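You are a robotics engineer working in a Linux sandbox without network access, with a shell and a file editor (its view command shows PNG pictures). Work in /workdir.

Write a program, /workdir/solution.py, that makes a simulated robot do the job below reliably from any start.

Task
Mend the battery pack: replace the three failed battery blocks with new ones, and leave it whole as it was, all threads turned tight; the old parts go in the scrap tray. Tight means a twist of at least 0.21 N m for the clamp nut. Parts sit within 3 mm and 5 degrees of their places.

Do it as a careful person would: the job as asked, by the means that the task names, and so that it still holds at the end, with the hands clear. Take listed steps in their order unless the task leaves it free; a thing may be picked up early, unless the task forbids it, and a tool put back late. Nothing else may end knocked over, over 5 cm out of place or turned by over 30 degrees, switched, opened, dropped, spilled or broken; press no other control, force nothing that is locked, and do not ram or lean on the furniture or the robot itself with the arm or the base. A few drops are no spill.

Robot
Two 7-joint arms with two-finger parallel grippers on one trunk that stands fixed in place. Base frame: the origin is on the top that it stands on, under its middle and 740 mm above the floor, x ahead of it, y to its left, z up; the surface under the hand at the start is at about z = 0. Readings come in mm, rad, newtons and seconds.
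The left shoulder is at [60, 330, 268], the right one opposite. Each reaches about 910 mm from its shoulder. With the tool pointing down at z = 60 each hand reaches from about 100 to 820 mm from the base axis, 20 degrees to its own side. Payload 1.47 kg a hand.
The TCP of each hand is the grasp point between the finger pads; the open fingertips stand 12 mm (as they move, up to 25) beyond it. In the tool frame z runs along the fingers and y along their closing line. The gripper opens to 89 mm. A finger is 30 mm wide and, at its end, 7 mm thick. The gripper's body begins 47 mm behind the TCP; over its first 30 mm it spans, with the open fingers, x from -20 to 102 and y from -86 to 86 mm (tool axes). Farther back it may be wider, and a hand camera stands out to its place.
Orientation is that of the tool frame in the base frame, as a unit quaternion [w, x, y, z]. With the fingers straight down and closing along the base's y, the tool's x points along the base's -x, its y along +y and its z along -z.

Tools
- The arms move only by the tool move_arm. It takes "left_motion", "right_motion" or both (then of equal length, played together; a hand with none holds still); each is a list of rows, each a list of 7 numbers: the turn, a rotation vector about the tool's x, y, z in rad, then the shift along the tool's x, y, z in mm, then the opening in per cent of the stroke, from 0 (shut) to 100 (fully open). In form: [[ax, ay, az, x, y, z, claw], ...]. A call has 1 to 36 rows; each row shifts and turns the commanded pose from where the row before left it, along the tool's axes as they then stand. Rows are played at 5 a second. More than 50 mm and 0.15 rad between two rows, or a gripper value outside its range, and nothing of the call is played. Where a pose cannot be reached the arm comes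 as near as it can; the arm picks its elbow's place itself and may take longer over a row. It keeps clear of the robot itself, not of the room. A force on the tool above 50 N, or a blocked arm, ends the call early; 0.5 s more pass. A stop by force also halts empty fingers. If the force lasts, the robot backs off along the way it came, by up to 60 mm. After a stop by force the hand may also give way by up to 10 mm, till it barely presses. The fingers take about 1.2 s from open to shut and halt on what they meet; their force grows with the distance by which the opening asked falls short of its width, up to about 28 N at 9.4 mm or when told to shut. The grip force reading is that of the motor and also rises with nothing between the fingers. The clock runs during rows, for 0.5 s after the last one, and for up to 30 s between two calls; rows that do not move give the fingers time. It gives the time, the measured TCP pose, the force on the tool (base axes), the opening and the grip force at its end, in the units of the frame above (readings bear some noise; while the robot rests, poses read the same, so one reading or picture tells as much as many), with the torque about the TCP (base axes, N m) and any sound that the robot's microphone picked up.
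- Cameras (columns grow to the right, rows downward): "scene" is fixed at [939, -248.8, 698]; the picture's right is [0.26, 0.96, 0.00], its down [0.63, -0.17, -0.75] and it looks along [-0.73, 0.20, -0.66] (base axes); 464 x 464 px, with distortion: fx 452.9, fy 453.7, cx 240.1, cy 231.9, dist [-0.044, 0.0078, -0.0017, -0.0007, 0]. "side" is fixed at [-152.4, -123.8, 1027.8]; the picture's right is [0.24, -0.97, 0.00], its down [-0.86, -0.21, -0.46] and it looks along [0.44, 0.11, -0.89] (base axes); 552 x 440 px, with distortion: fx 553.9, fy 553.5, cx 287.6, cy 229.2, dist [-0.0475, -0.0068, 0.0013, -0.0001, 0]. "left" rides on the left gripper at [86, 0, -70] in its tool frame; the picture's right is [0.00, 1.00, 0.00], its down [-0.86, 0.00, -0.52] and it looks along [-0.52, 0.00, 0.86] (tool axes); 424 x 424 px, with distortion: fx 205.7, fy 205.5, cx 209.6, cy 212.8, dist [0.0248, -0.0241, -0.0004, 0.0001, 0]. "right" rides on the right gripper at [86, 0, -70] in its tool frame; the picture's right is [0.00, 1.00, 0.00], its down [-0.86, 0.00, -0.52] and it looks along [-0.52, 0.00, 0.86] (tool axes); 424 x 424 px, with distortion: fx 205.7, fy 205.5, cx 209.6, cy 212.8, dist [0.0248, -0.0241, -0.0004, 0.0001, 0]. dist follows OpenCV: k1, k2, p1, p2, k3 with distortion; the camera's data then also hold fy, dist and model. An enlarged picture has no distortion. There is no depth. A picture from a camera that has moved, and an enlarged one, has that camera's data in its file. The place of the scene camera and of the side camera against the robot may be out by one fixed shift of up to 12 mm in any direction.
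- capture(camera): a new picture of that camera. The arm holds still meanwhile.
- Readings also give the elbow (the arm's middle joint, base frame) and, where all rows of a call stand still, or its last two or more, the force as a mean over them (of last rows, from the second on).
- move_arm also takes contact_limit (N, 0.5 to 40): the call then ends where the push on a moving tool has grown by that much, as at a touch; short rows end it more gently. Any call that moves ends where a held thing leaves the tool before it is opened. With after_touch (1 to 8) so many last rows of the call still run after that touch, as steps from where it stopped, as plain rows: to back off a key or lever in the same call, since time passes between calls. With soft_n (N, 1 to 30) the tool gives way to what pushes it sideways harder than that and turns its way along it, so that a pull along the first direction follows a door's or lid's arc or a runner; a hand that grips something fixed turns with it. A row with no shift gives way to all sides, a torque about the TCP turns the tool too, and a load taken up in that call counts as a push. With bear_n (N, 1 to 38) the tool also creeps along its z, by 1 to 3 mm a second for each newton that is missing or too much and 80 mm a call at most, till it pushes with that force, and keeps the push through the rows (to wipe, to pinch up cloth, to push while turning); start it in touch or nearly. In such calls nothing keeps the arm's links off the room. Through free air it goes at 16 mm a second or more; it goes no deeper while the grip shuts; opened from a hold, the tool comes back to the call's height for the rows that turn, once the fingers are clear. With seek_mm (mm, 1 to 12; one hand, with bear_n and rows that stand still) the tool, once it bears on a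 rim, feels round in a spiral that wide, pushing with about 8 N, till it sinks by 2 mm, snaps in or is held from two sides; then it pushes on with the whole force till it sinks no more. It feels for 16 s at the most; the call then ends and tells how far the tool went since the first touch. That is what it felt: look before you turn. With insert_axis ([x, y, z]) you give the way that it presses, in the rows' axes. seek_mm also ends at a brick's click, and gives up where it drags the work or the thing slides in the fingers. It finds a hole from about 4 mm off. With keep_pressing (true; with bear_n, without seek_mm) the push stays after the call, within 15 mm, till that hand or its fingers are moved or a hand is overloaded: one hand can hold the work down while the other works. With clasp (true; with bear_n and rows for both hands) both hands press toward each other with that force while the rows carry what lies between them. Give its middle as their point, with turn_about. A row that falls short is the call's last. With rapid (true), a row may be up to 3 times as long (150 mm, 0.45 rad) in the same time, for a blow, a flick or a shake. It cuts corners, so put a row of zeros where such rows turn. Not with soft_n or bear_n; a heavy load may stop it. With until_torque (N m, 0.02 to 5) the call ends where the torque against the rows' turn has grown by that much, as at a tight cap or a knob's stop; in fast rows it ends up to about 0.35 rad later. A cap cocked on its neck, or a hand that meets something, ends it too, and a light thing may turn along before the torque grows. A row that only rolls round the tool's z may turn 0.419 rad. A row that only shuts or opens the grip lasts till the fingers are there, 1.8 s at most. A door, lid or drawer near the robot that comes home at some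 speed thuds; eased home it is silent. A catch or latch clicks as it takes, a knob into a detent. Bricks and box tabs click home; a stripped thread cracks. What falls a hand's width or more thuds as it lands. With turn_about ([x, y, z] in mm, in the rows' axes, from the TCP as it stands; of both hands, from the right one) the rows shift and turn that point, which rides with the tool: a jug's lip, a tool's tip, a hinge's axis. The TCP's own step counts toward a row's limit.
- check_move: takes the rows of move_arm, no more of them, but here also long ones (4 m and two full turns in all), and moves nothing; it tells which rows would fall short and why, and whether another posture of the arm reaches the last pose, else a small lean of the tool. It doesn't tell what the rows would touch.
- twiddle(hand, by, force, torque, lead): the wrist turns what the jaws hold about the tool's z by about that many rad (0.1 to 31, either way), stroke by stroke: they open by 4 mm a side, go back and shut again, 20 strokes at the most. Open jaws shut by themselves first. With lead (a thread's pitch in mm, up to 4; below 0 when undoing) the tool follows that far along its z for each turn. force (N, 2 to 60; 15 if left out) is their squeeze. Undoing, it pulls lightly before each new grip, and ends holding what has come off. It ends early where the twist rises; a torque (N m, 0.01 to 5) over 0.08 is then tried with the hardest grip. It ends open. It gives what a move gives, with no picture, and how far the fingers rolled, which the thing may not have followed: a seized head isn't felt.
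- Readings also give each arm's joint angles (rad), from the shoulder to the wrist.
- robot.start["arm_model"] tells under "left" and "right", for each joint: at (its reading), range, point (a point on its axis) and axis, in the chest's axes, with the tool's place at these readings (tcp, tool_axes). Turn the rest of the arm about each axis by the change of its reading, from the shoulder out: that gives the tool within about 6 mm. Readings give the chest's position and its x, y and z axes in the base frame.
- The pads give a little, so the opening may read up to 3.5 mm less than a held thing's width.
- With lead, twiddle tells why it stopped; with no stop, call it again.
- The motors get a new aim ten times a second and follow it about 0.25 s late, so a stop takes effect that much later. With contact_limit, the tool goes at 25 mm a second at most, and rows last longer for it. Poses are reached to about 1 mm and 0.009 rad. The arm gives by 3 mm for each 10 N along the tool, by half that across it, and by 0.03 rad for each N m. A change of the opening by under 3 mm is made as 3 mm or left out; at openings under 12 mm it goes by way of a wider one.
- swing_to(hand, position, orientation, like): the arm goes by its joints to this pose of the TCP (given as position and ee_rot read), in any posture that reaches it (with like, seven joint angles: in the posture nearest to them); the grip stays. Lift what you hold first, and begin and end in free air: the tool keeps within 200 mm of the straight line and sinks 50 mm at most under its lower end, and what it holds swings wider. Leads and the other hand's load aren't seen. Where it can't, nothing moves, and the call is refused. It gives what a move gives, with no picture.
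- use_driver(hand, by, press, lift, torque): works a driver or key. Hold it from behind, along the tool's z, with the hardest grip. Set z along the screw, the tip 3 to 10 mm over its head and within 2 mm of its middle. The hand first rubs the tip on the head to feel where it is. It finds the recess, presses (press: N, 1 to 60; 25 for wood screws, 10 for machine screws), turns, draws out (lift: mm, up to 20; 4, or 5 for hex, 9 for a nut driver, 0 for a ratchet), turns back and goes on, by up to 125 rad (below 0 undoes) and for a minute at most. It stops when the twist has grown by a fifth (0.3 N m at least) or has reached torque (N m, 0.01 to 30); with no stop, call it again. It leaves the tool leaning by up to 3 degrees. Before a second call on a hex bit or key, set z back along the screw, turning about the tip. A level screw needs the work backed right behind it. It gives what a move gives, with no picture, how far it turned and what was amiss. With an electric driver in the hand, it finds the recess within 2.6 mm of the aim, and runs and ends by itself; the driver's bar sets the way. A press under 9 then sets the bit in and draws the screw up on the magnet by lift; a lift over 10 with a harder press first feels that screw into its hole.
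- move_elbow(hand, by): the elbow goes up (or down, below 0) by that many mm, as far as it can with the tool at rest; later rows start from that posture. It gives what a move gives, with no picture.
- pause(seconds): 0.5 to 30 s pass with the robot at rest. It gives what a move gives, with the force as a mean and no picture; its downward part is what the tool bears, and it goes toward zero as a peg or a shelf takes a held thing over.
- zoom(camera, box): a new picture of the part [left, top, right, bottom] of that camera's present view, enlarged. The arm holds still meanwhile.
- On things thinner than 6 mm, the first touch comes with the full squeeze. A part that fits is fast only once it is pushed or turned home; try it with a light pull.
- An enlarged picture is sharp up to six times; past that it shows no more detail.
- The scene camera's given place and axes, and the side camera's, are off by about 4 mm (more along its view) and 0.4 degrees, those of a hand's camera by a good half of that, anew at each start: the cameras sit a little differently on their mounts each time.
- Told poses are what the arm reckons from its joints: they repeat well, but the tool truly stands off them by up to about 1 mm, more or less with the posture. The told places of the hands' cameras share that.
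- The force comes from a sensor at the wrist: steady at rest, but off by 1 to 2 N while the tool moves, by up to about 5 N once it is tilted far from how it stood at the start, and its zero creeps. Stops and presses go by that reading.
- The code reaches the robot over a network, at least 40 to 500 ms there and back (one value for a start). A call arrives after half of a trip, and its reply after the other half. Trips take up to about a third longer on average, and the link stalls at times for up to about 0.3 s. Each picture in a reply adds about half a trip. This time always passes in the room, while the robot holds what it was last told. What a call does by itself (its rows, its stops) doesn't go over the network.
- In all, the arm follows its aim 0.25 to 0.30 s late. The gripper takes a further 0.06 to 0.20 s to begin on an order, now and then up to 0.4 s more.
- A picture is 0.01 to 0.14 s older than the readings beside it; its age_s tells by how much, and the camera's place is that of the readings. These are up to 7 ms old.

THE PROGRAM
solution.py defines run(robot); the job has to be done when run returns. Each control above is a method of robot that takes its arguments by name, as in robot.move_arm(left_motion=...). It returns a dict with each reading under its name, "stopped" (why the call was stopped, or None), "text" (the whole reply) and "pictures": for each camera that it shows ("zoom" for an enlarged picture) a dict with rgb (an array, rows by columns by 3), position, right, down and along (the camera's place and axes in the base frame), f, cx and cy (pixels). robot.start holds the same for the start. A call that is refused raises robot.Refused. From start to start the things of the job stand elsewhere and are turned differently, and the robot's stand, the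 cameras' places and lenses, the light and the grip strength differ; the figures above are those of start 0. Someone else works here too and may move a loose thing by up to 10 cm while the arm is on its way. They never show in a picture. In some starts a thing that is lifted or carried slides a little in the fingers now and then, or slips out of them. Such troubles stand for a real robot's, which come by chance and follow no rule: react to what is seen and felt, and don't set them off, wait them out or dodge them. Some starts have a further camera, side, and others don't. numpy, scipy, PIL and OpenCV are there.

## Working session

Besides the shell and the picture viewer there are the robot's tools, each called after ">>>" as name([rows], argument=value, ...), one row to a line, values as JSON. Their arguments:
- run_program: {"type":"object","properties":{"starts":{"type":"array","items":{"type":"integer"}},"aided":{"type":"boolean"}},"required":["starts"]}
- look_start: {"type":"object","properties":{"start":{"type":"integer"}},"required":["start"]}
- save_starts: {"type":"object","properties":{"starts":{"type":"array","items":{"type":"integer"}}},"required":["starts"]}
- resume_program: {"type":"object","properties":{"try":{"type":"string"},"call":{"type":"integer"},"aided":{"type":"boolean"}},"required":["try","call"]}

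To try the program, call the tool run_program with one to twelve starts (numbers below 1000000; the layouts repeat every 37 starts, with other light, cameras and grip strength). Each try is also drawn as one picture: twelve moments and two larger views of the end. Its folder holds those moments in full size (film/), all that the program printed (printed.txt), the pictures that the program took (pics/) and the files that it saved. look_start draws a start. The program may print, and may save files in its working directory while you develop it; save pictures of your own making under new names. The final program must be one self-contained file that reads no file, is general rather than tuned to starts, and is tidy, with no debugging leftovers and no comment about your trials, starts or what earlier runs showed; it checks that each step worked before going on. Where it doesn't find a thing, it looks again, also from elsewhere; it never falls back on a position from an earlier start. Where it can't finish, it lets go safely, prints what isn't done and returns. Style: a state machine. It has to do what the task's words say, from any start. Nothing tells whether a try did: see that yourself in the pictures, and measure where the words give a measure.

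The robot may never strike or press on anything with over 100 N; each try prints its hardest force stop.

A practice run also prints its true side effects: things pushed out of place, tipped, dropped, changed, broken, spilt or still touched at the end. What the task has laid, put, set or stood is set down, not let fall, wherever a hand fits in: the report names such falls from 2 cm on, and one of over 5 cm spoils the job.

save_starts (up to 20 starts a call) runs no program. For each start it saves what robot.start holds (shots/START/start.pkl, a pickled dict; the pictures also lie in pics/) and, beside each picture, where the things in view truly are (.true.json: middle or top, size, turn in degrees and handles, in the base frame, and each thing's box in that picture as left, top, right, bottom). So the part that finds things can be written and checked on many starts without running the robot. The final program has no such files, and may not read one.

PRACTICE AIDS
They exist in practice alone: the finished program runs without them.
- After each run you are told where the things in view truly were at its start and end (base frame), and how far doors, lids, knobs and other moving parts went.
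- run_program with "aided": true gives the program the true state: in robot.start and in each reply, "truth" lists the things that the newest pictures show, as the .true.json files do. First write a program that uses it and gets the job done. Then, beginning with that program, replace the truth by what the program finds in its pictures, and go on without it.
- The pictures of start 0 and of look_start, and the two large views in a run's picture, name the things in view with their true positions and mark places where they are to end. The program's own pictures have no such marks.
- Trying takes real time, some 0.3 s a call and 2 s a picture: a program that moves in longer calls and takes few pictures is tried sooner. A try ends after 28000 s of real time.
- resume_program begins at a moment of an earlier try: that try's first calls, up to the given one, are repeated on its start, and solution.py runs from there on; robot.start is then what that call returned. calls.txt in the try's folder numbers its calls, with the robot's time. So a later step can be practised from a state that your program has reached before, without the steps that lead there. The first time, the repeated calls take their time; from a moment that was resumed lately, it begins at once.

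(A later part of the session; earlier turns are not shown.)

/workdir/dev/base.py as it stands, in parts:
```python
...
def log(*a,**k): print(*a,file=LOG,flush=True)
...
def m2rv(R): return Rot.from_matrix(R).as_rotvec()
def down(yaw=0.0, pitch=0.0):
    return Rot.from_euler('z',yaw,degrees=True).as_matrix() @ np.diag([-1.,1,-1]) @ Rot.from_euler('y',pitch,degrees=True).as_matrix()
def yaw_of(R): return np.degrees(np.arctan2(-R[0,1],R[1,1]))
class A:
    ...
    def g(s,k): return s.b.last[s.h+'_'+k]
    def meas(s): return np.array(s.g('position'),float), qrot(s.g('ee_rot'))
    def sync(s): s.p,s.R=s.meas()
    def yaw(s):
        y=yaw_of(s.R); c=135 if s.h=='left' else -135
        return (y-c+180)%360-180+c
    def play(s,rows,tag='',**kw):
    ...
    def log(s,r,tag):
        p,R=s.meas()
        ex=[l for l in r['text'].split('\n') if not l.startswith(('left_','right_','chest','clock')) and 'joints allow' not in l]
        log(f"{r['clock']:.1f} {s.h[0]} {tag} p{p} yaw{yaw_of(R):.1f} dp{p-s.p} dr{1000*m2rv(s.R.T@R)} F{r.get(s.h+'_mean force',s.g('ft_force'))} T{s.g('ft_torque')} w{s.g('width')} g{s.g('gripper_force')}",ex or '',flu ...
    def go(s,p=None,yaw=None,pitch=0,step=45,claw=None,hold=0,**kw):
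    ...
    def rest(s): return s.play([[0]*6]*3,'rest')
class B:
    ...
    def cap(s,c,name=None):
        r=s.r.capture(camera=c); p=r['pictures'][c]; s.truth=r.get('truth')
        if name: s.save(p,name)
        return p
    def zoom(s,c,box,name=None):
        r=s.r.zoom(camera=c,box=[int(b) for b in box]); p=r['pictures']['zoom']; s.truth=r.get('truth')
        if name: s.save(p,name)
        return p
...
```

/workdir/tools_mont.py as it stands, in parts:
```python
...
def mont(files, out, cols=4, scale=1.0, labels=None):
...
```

View /workdir/tmp/m.png

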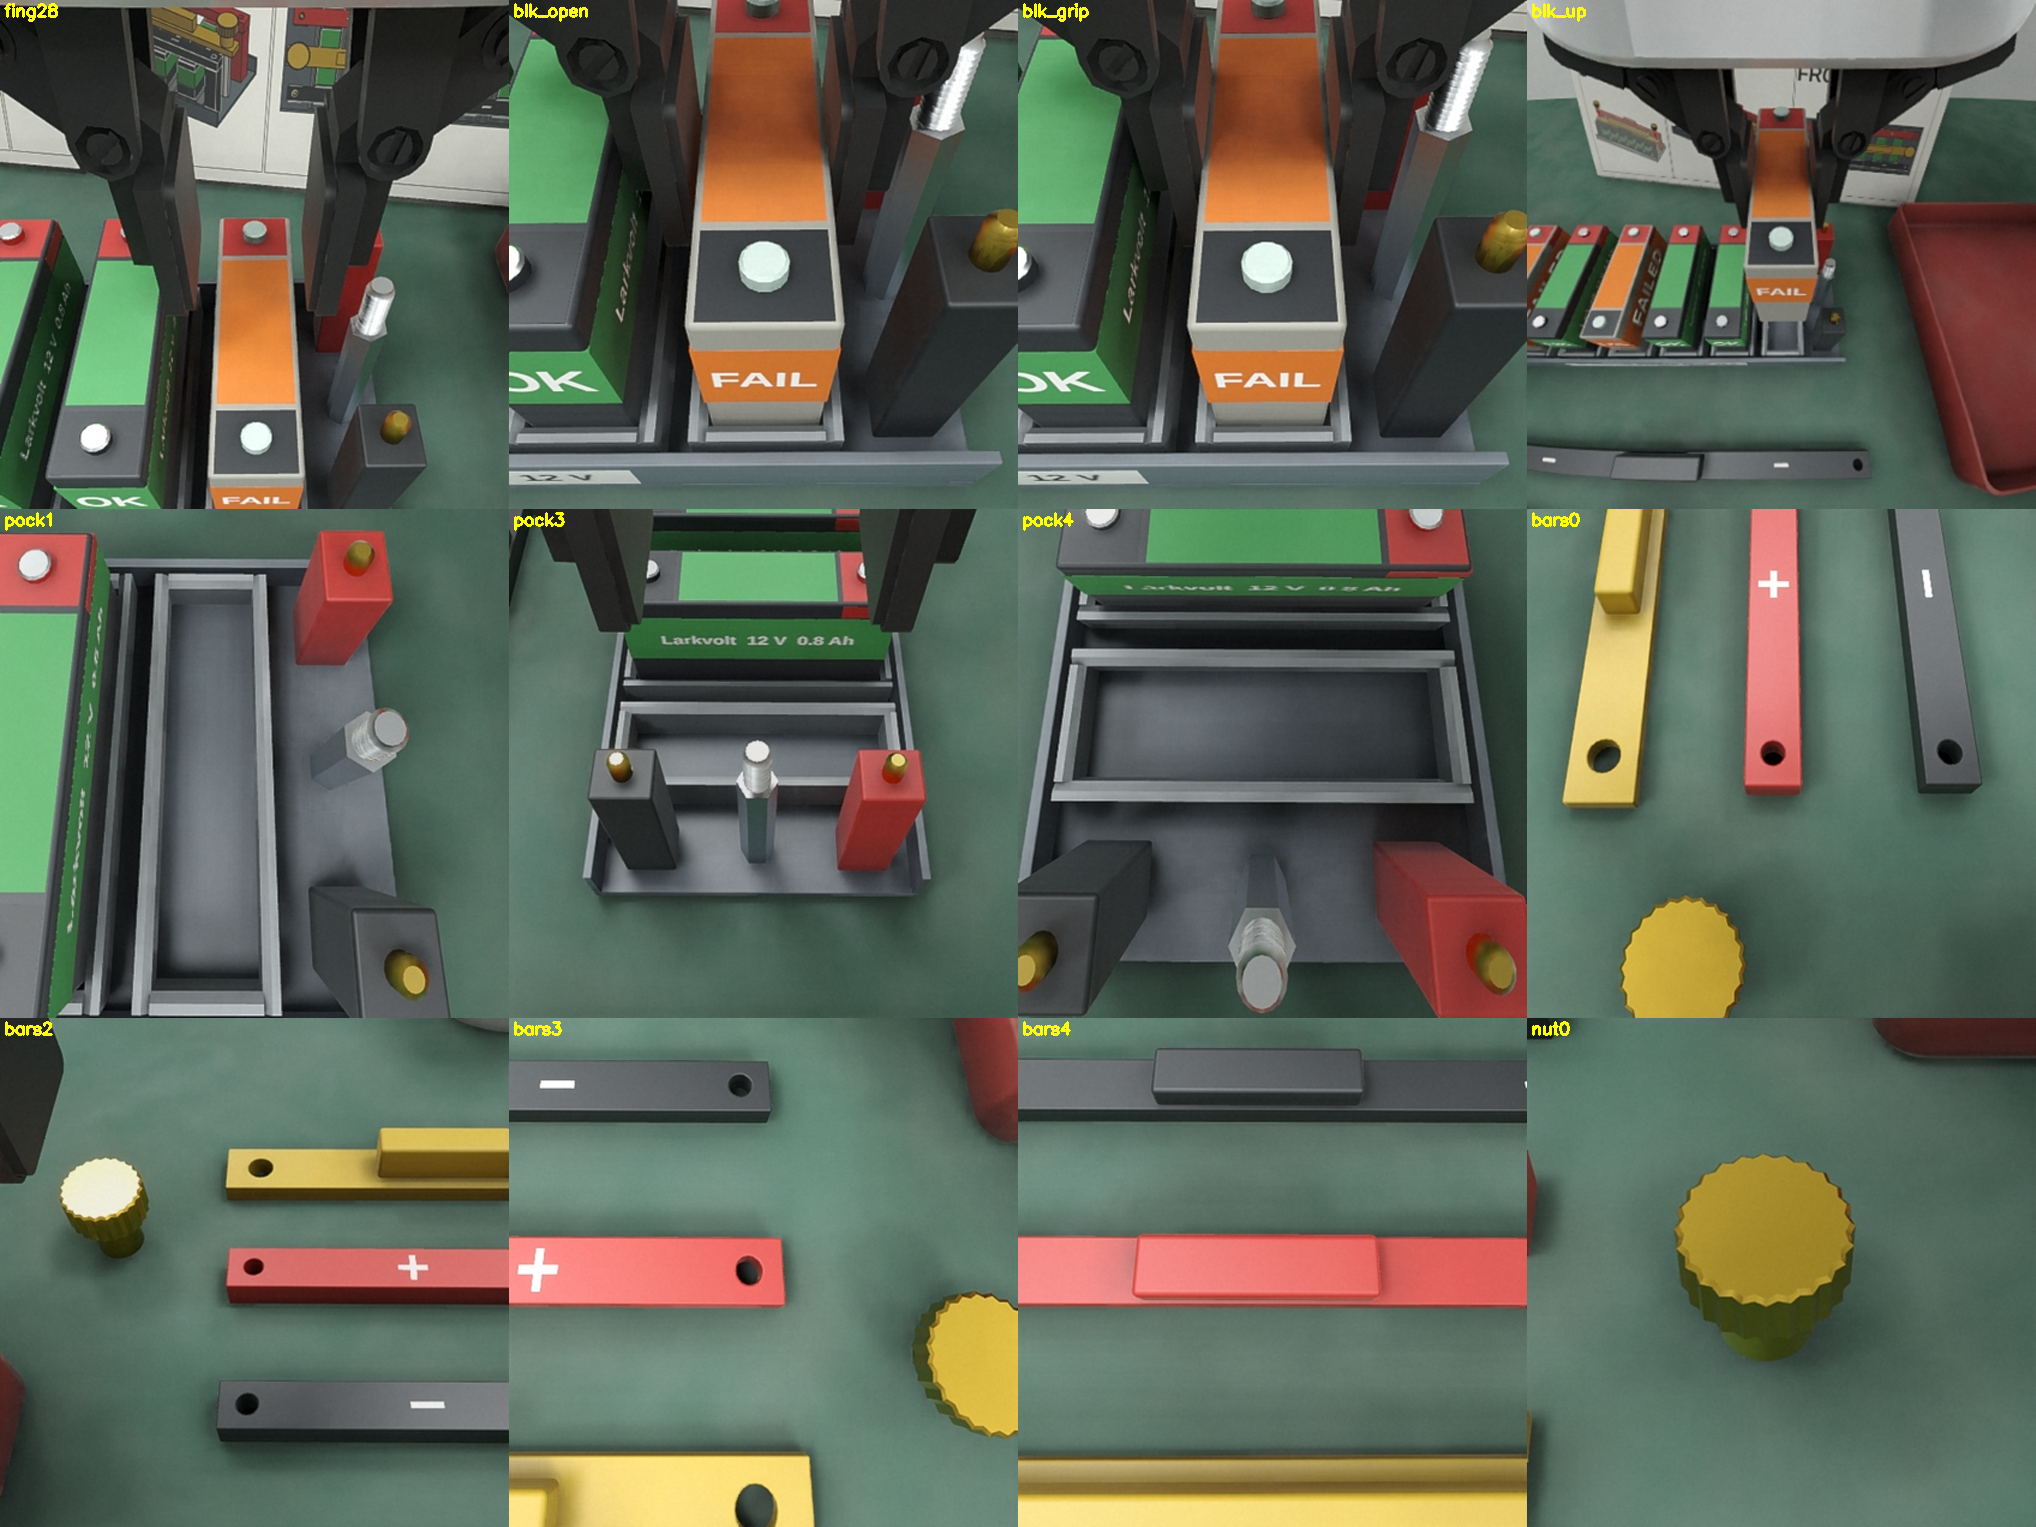

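```bash
cd /workdir; cat > dev/meas.py <<'EOF'
import pickle,cv2,numpy as np
def load(p): return pickle.load(open(p+'.pkl','rb'))
def proj(pic,P):
    d=np.asarray(P,float)-pic['position']; z=d@pic['along']; x=d@pic['right']/z; y=d@pic['down']/z
    if 'dist' in pic:
        k1,k2,p1,p2,k3=pic['dist']; r=x*x+y*y; g=1+r*(k1+r*(k2+r*k3))
        x,y=x*g+2*p1*x*y+p2*(r+2*x*x), y*g+p1*(r+2*y*y)+2*p2*x*y
    return np.stack([pic['cx']+pic['f']*x,pic['cy']+pic.get('fy',pic['f'])*y],-1)
def rect(pic,c,z,half,s=6,grid=5,U=(0,1,0),V=(1,0,0)):
    a=np.arange(-half[0]*s,half[0]*s+1)/s; b=np.arange(-half[1]*s,half[1]*s+1)/s
    A,Bv=np.meshgrid(a,b); P=np.array([c[0],c[1],z])+A[...,None]*np.array(U)+Bv[...,None]*np.array(V)
    uv=proj(pic,P).astype(np.float32); im=cv2.remap(pic['rgb'][:,:,::-1].copy(),uv[...,0],uv[...,1],cv2.INTER_CUBIC)
    ov=im.copy()
    for k in range(-half[0]//grid*grid,half[0]+1,grid):
        x=int((k+half[0])*s); cv2.line(ov,(x,0),(x,im.shape[0]),(255,255,0) if k%10==0 else (160,160,160),1)
        if k%10==0: cv2.putText(im,str(k),(x+1,10),0,0.35,(255,255,255))
    for k in range(-half[1]//grid*grid,half[1]+1,grid):
        y=int((k+half[1])*s); cv2.line(ov,(0,y),(im.shape[1],y),(255,255,0) if k%10==0 else (160,160,160),1)
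        if k%10==0: cv2.putText(im,str(k),(1,y-1),0,0.35,(255,255,255))
    return cv2.addWeighted(im,0.65,ov,0.35,0)
EOF
python3 -c "
import sys; sys.path.insert(0,'dev')
from meas import *; from tools_mont import mont
d='runs/007_start1/'; e='runs/006_start1/'
ims=[rect(load(e+'pock1'),(365,-80),68,(40,55),s=8),rect(load(d+'bars3'),(215,-90),14,(55,45),s=7),rect(load(d+'bars4'),(215,20),24,(55,45),s=7),rect(load(d+'bars0'),(165,-85),8,(55,45),s=7)]
mont(ims,'tmp/m.png',2,1)
"
```

```text
(no output)
```

View /workdir/tmp/m.png

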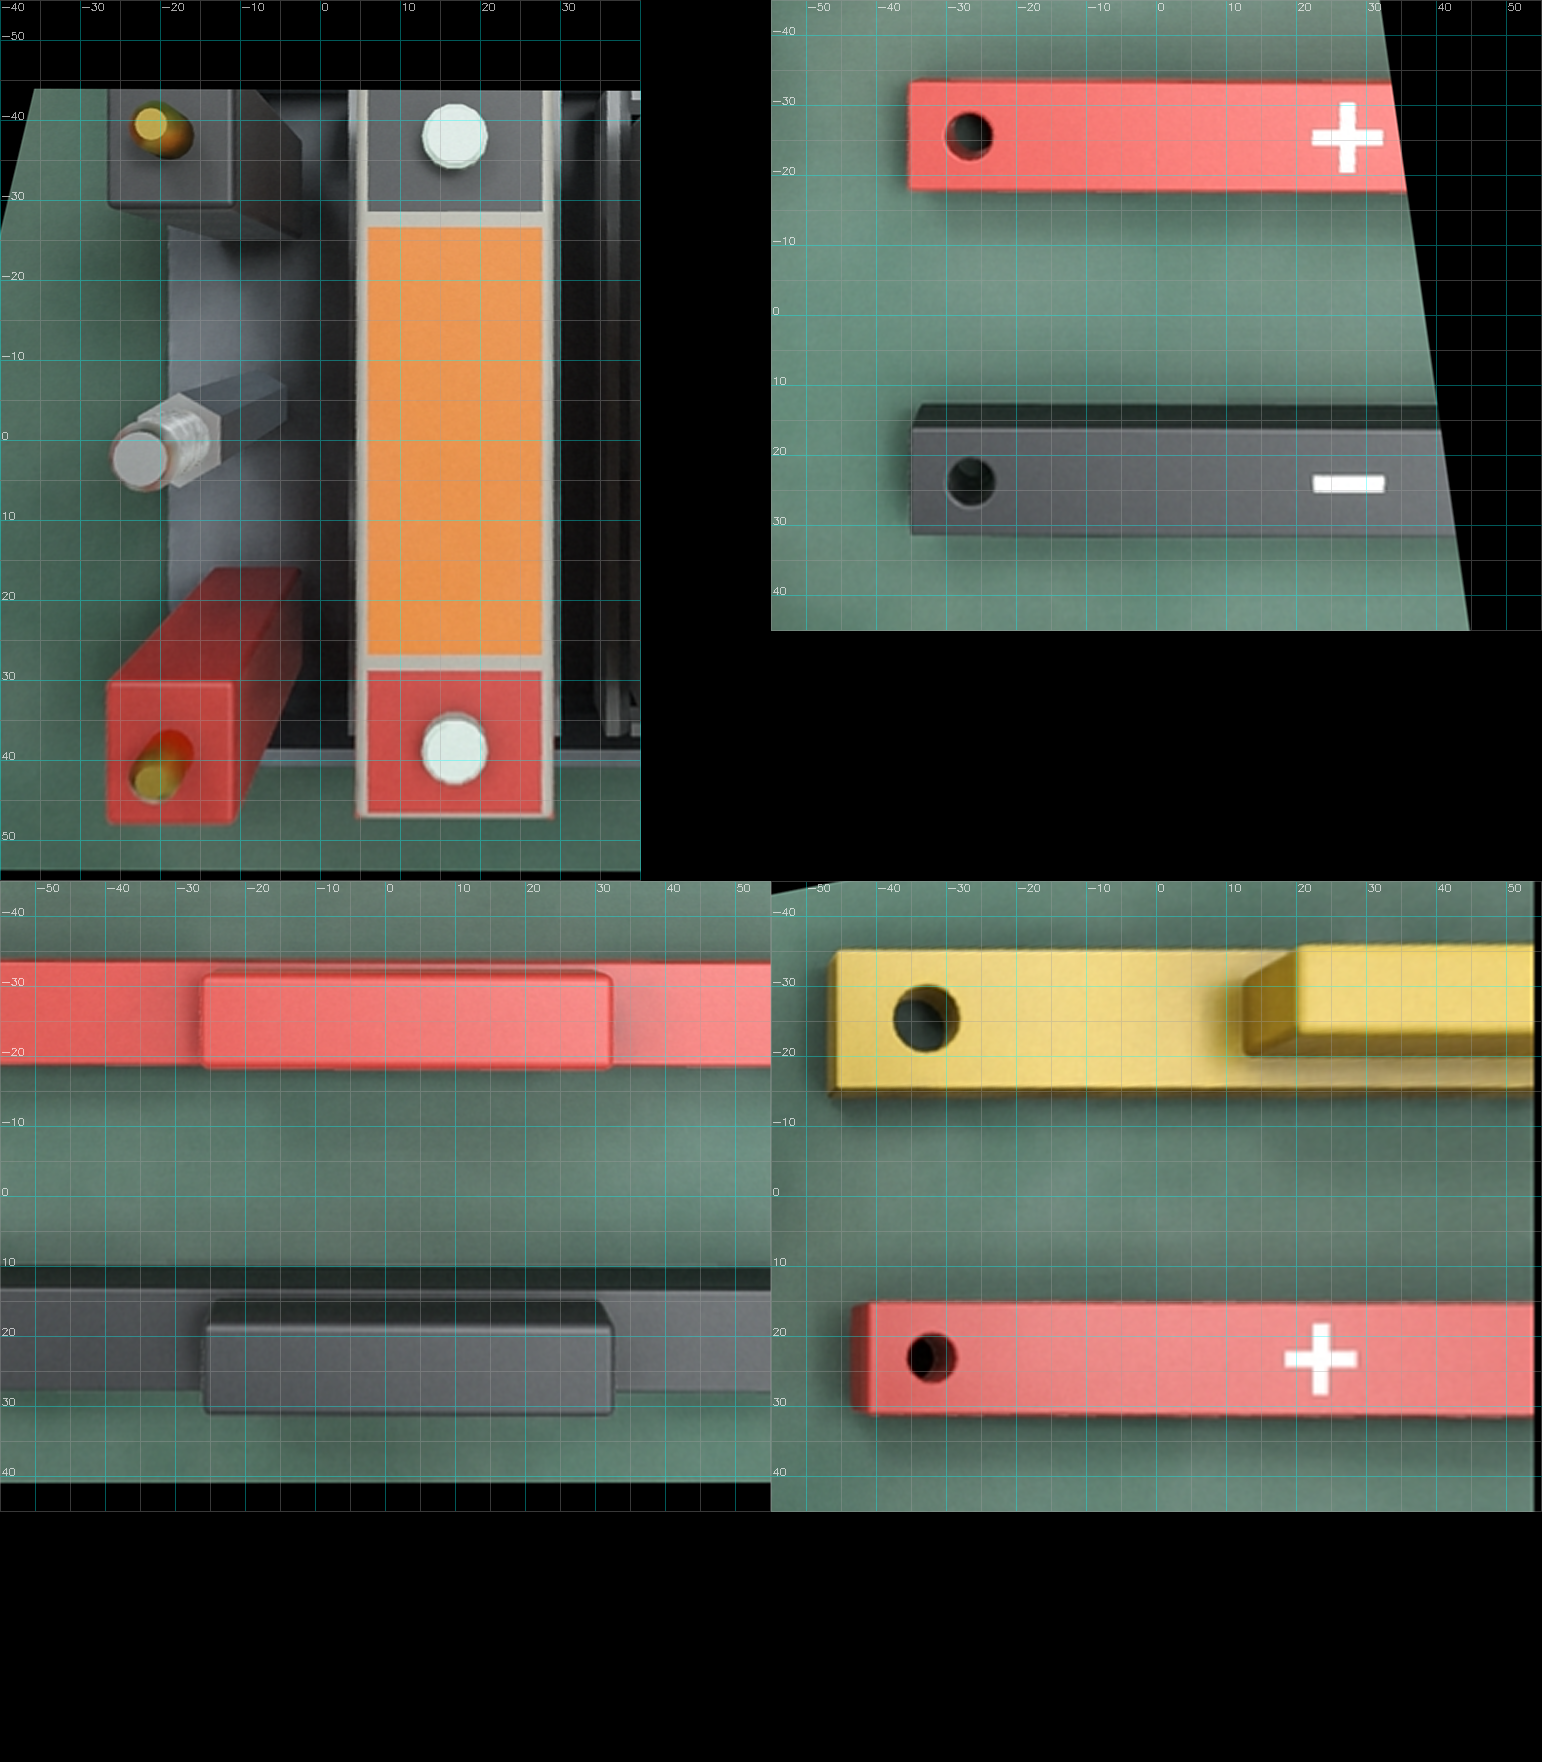

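```bash
cd /workdir; cat > dev/e7.py <<'EOF'
def yaw2(s):
    y=yaw_of(s.R); j=np.degrees(s.g('joint angles')[6]); c=y-j if s.h=='left' else y+j
    return y
def spin(a,deg):
    n=int(np.ceil(abs(np.radians(deg))/0.41)); a.play([[0,0,-np.radians(deg)/n,0,0,0]]*n,'spin')
def run(robot):
    b=B(robot); L,R=b.L,b.R
    T=robot.start['truth']; pickle.dump(T,open('truth.pkl','wb'))
    c=[t for t in T if t['name']=='clamp bar'][0]['centre']; x,y=c[:2]
    log('J',L.g('joint angles'),R.g('joint angles'))
    L.go([L.p[0]-30,L.p[1],380],0); R.go([R.p[0]-30,R.p[1],380],0)
    L.go([270,260,380],0); R.go([270,-260,380],0)
    log('J',L.g('joint angles'),R.g('joint angles'))
    b.cap('left','ovL0'); b.cap('right','ovR0')
    L.go([430,260,380],0); R.go([430,-260,380],0)
    b.cap('left','ovL1'); b.cap('right','ovR1')
    L.go([270,330,380],0); R.go([270,-330,380],0)
    for a in (L,R):
        home=a.p.copy()
        a.go([x,y,290],0); b.zoom(a.h,[70,10,350,290],f'cal{a.h}0')
        a.go([x,y,200],0)
        j=a.g('joint angles')[6]; s=(1 if j<0 else -1)*(1 if a.h=='left' else -1)
        for k in range(4):
            if k: spin(a,90*s)
            b.zoom(a.h,[40,0,380,340],f'cal{a.h}{k+1}')
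            log('J',a.g('joint angles'))
        a.play([[0,0,0,0,0,-45]]*2); spin(a,-270*s); a.go(home,0)
    if any(t.get('centre')==[201.,297.,33.] for t in T):
        a=L; a.go([300,150,200],0); a.rest(); a.sync()
        rng=np.random.default_rng(0)
        for k in range(8):
            a.go(np.array([300,150,200])+rng.normal(size=3)*30,rng.normal()*20+20); a.rest()
        for k in range(8):
            d=rng.normal()*0.004; e=rng.normal(size=2)*0.5
            a.play([[0,0,0.04,0,0,-4],[0,0,-0.04+d,e[0],e[1],4]],'outback'); a.rest()
        for P,yw in [((183,342),-39),((133,215),66),((130,220),83),((201,297),-53),((195,310),63),((86,124),-66),((76,107),-31),((206,418),102),((410,550),19)]:
            for yy in (yw,yw+180):
                p0,R0=a.p,a.R; y0=a.yaw(); rows=[]
                yy=(yy+45)%360-45
                for (p,yv) in [([*P,200],y0),([*P,200],(y0+yy)/2),([*P,200],yy),([*P,62],yy)]:
                    Rn=down(yv); rows.append([*m2rv(R0.T@Rn),*(R0.T@(np.array(p)-p0)),40.]); p0,R0=np.array(p,float),Rn
                r=robot.check_move(left_motion=[[float(v) for v in w] for w in rows])
                log('CHECK',P,yy,{k:v for k,v in r.items() if k not in('pictures','truth')})
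EOF
cat dev/base.py dev/e7.py > solution.py
```

```text
(no output)
```

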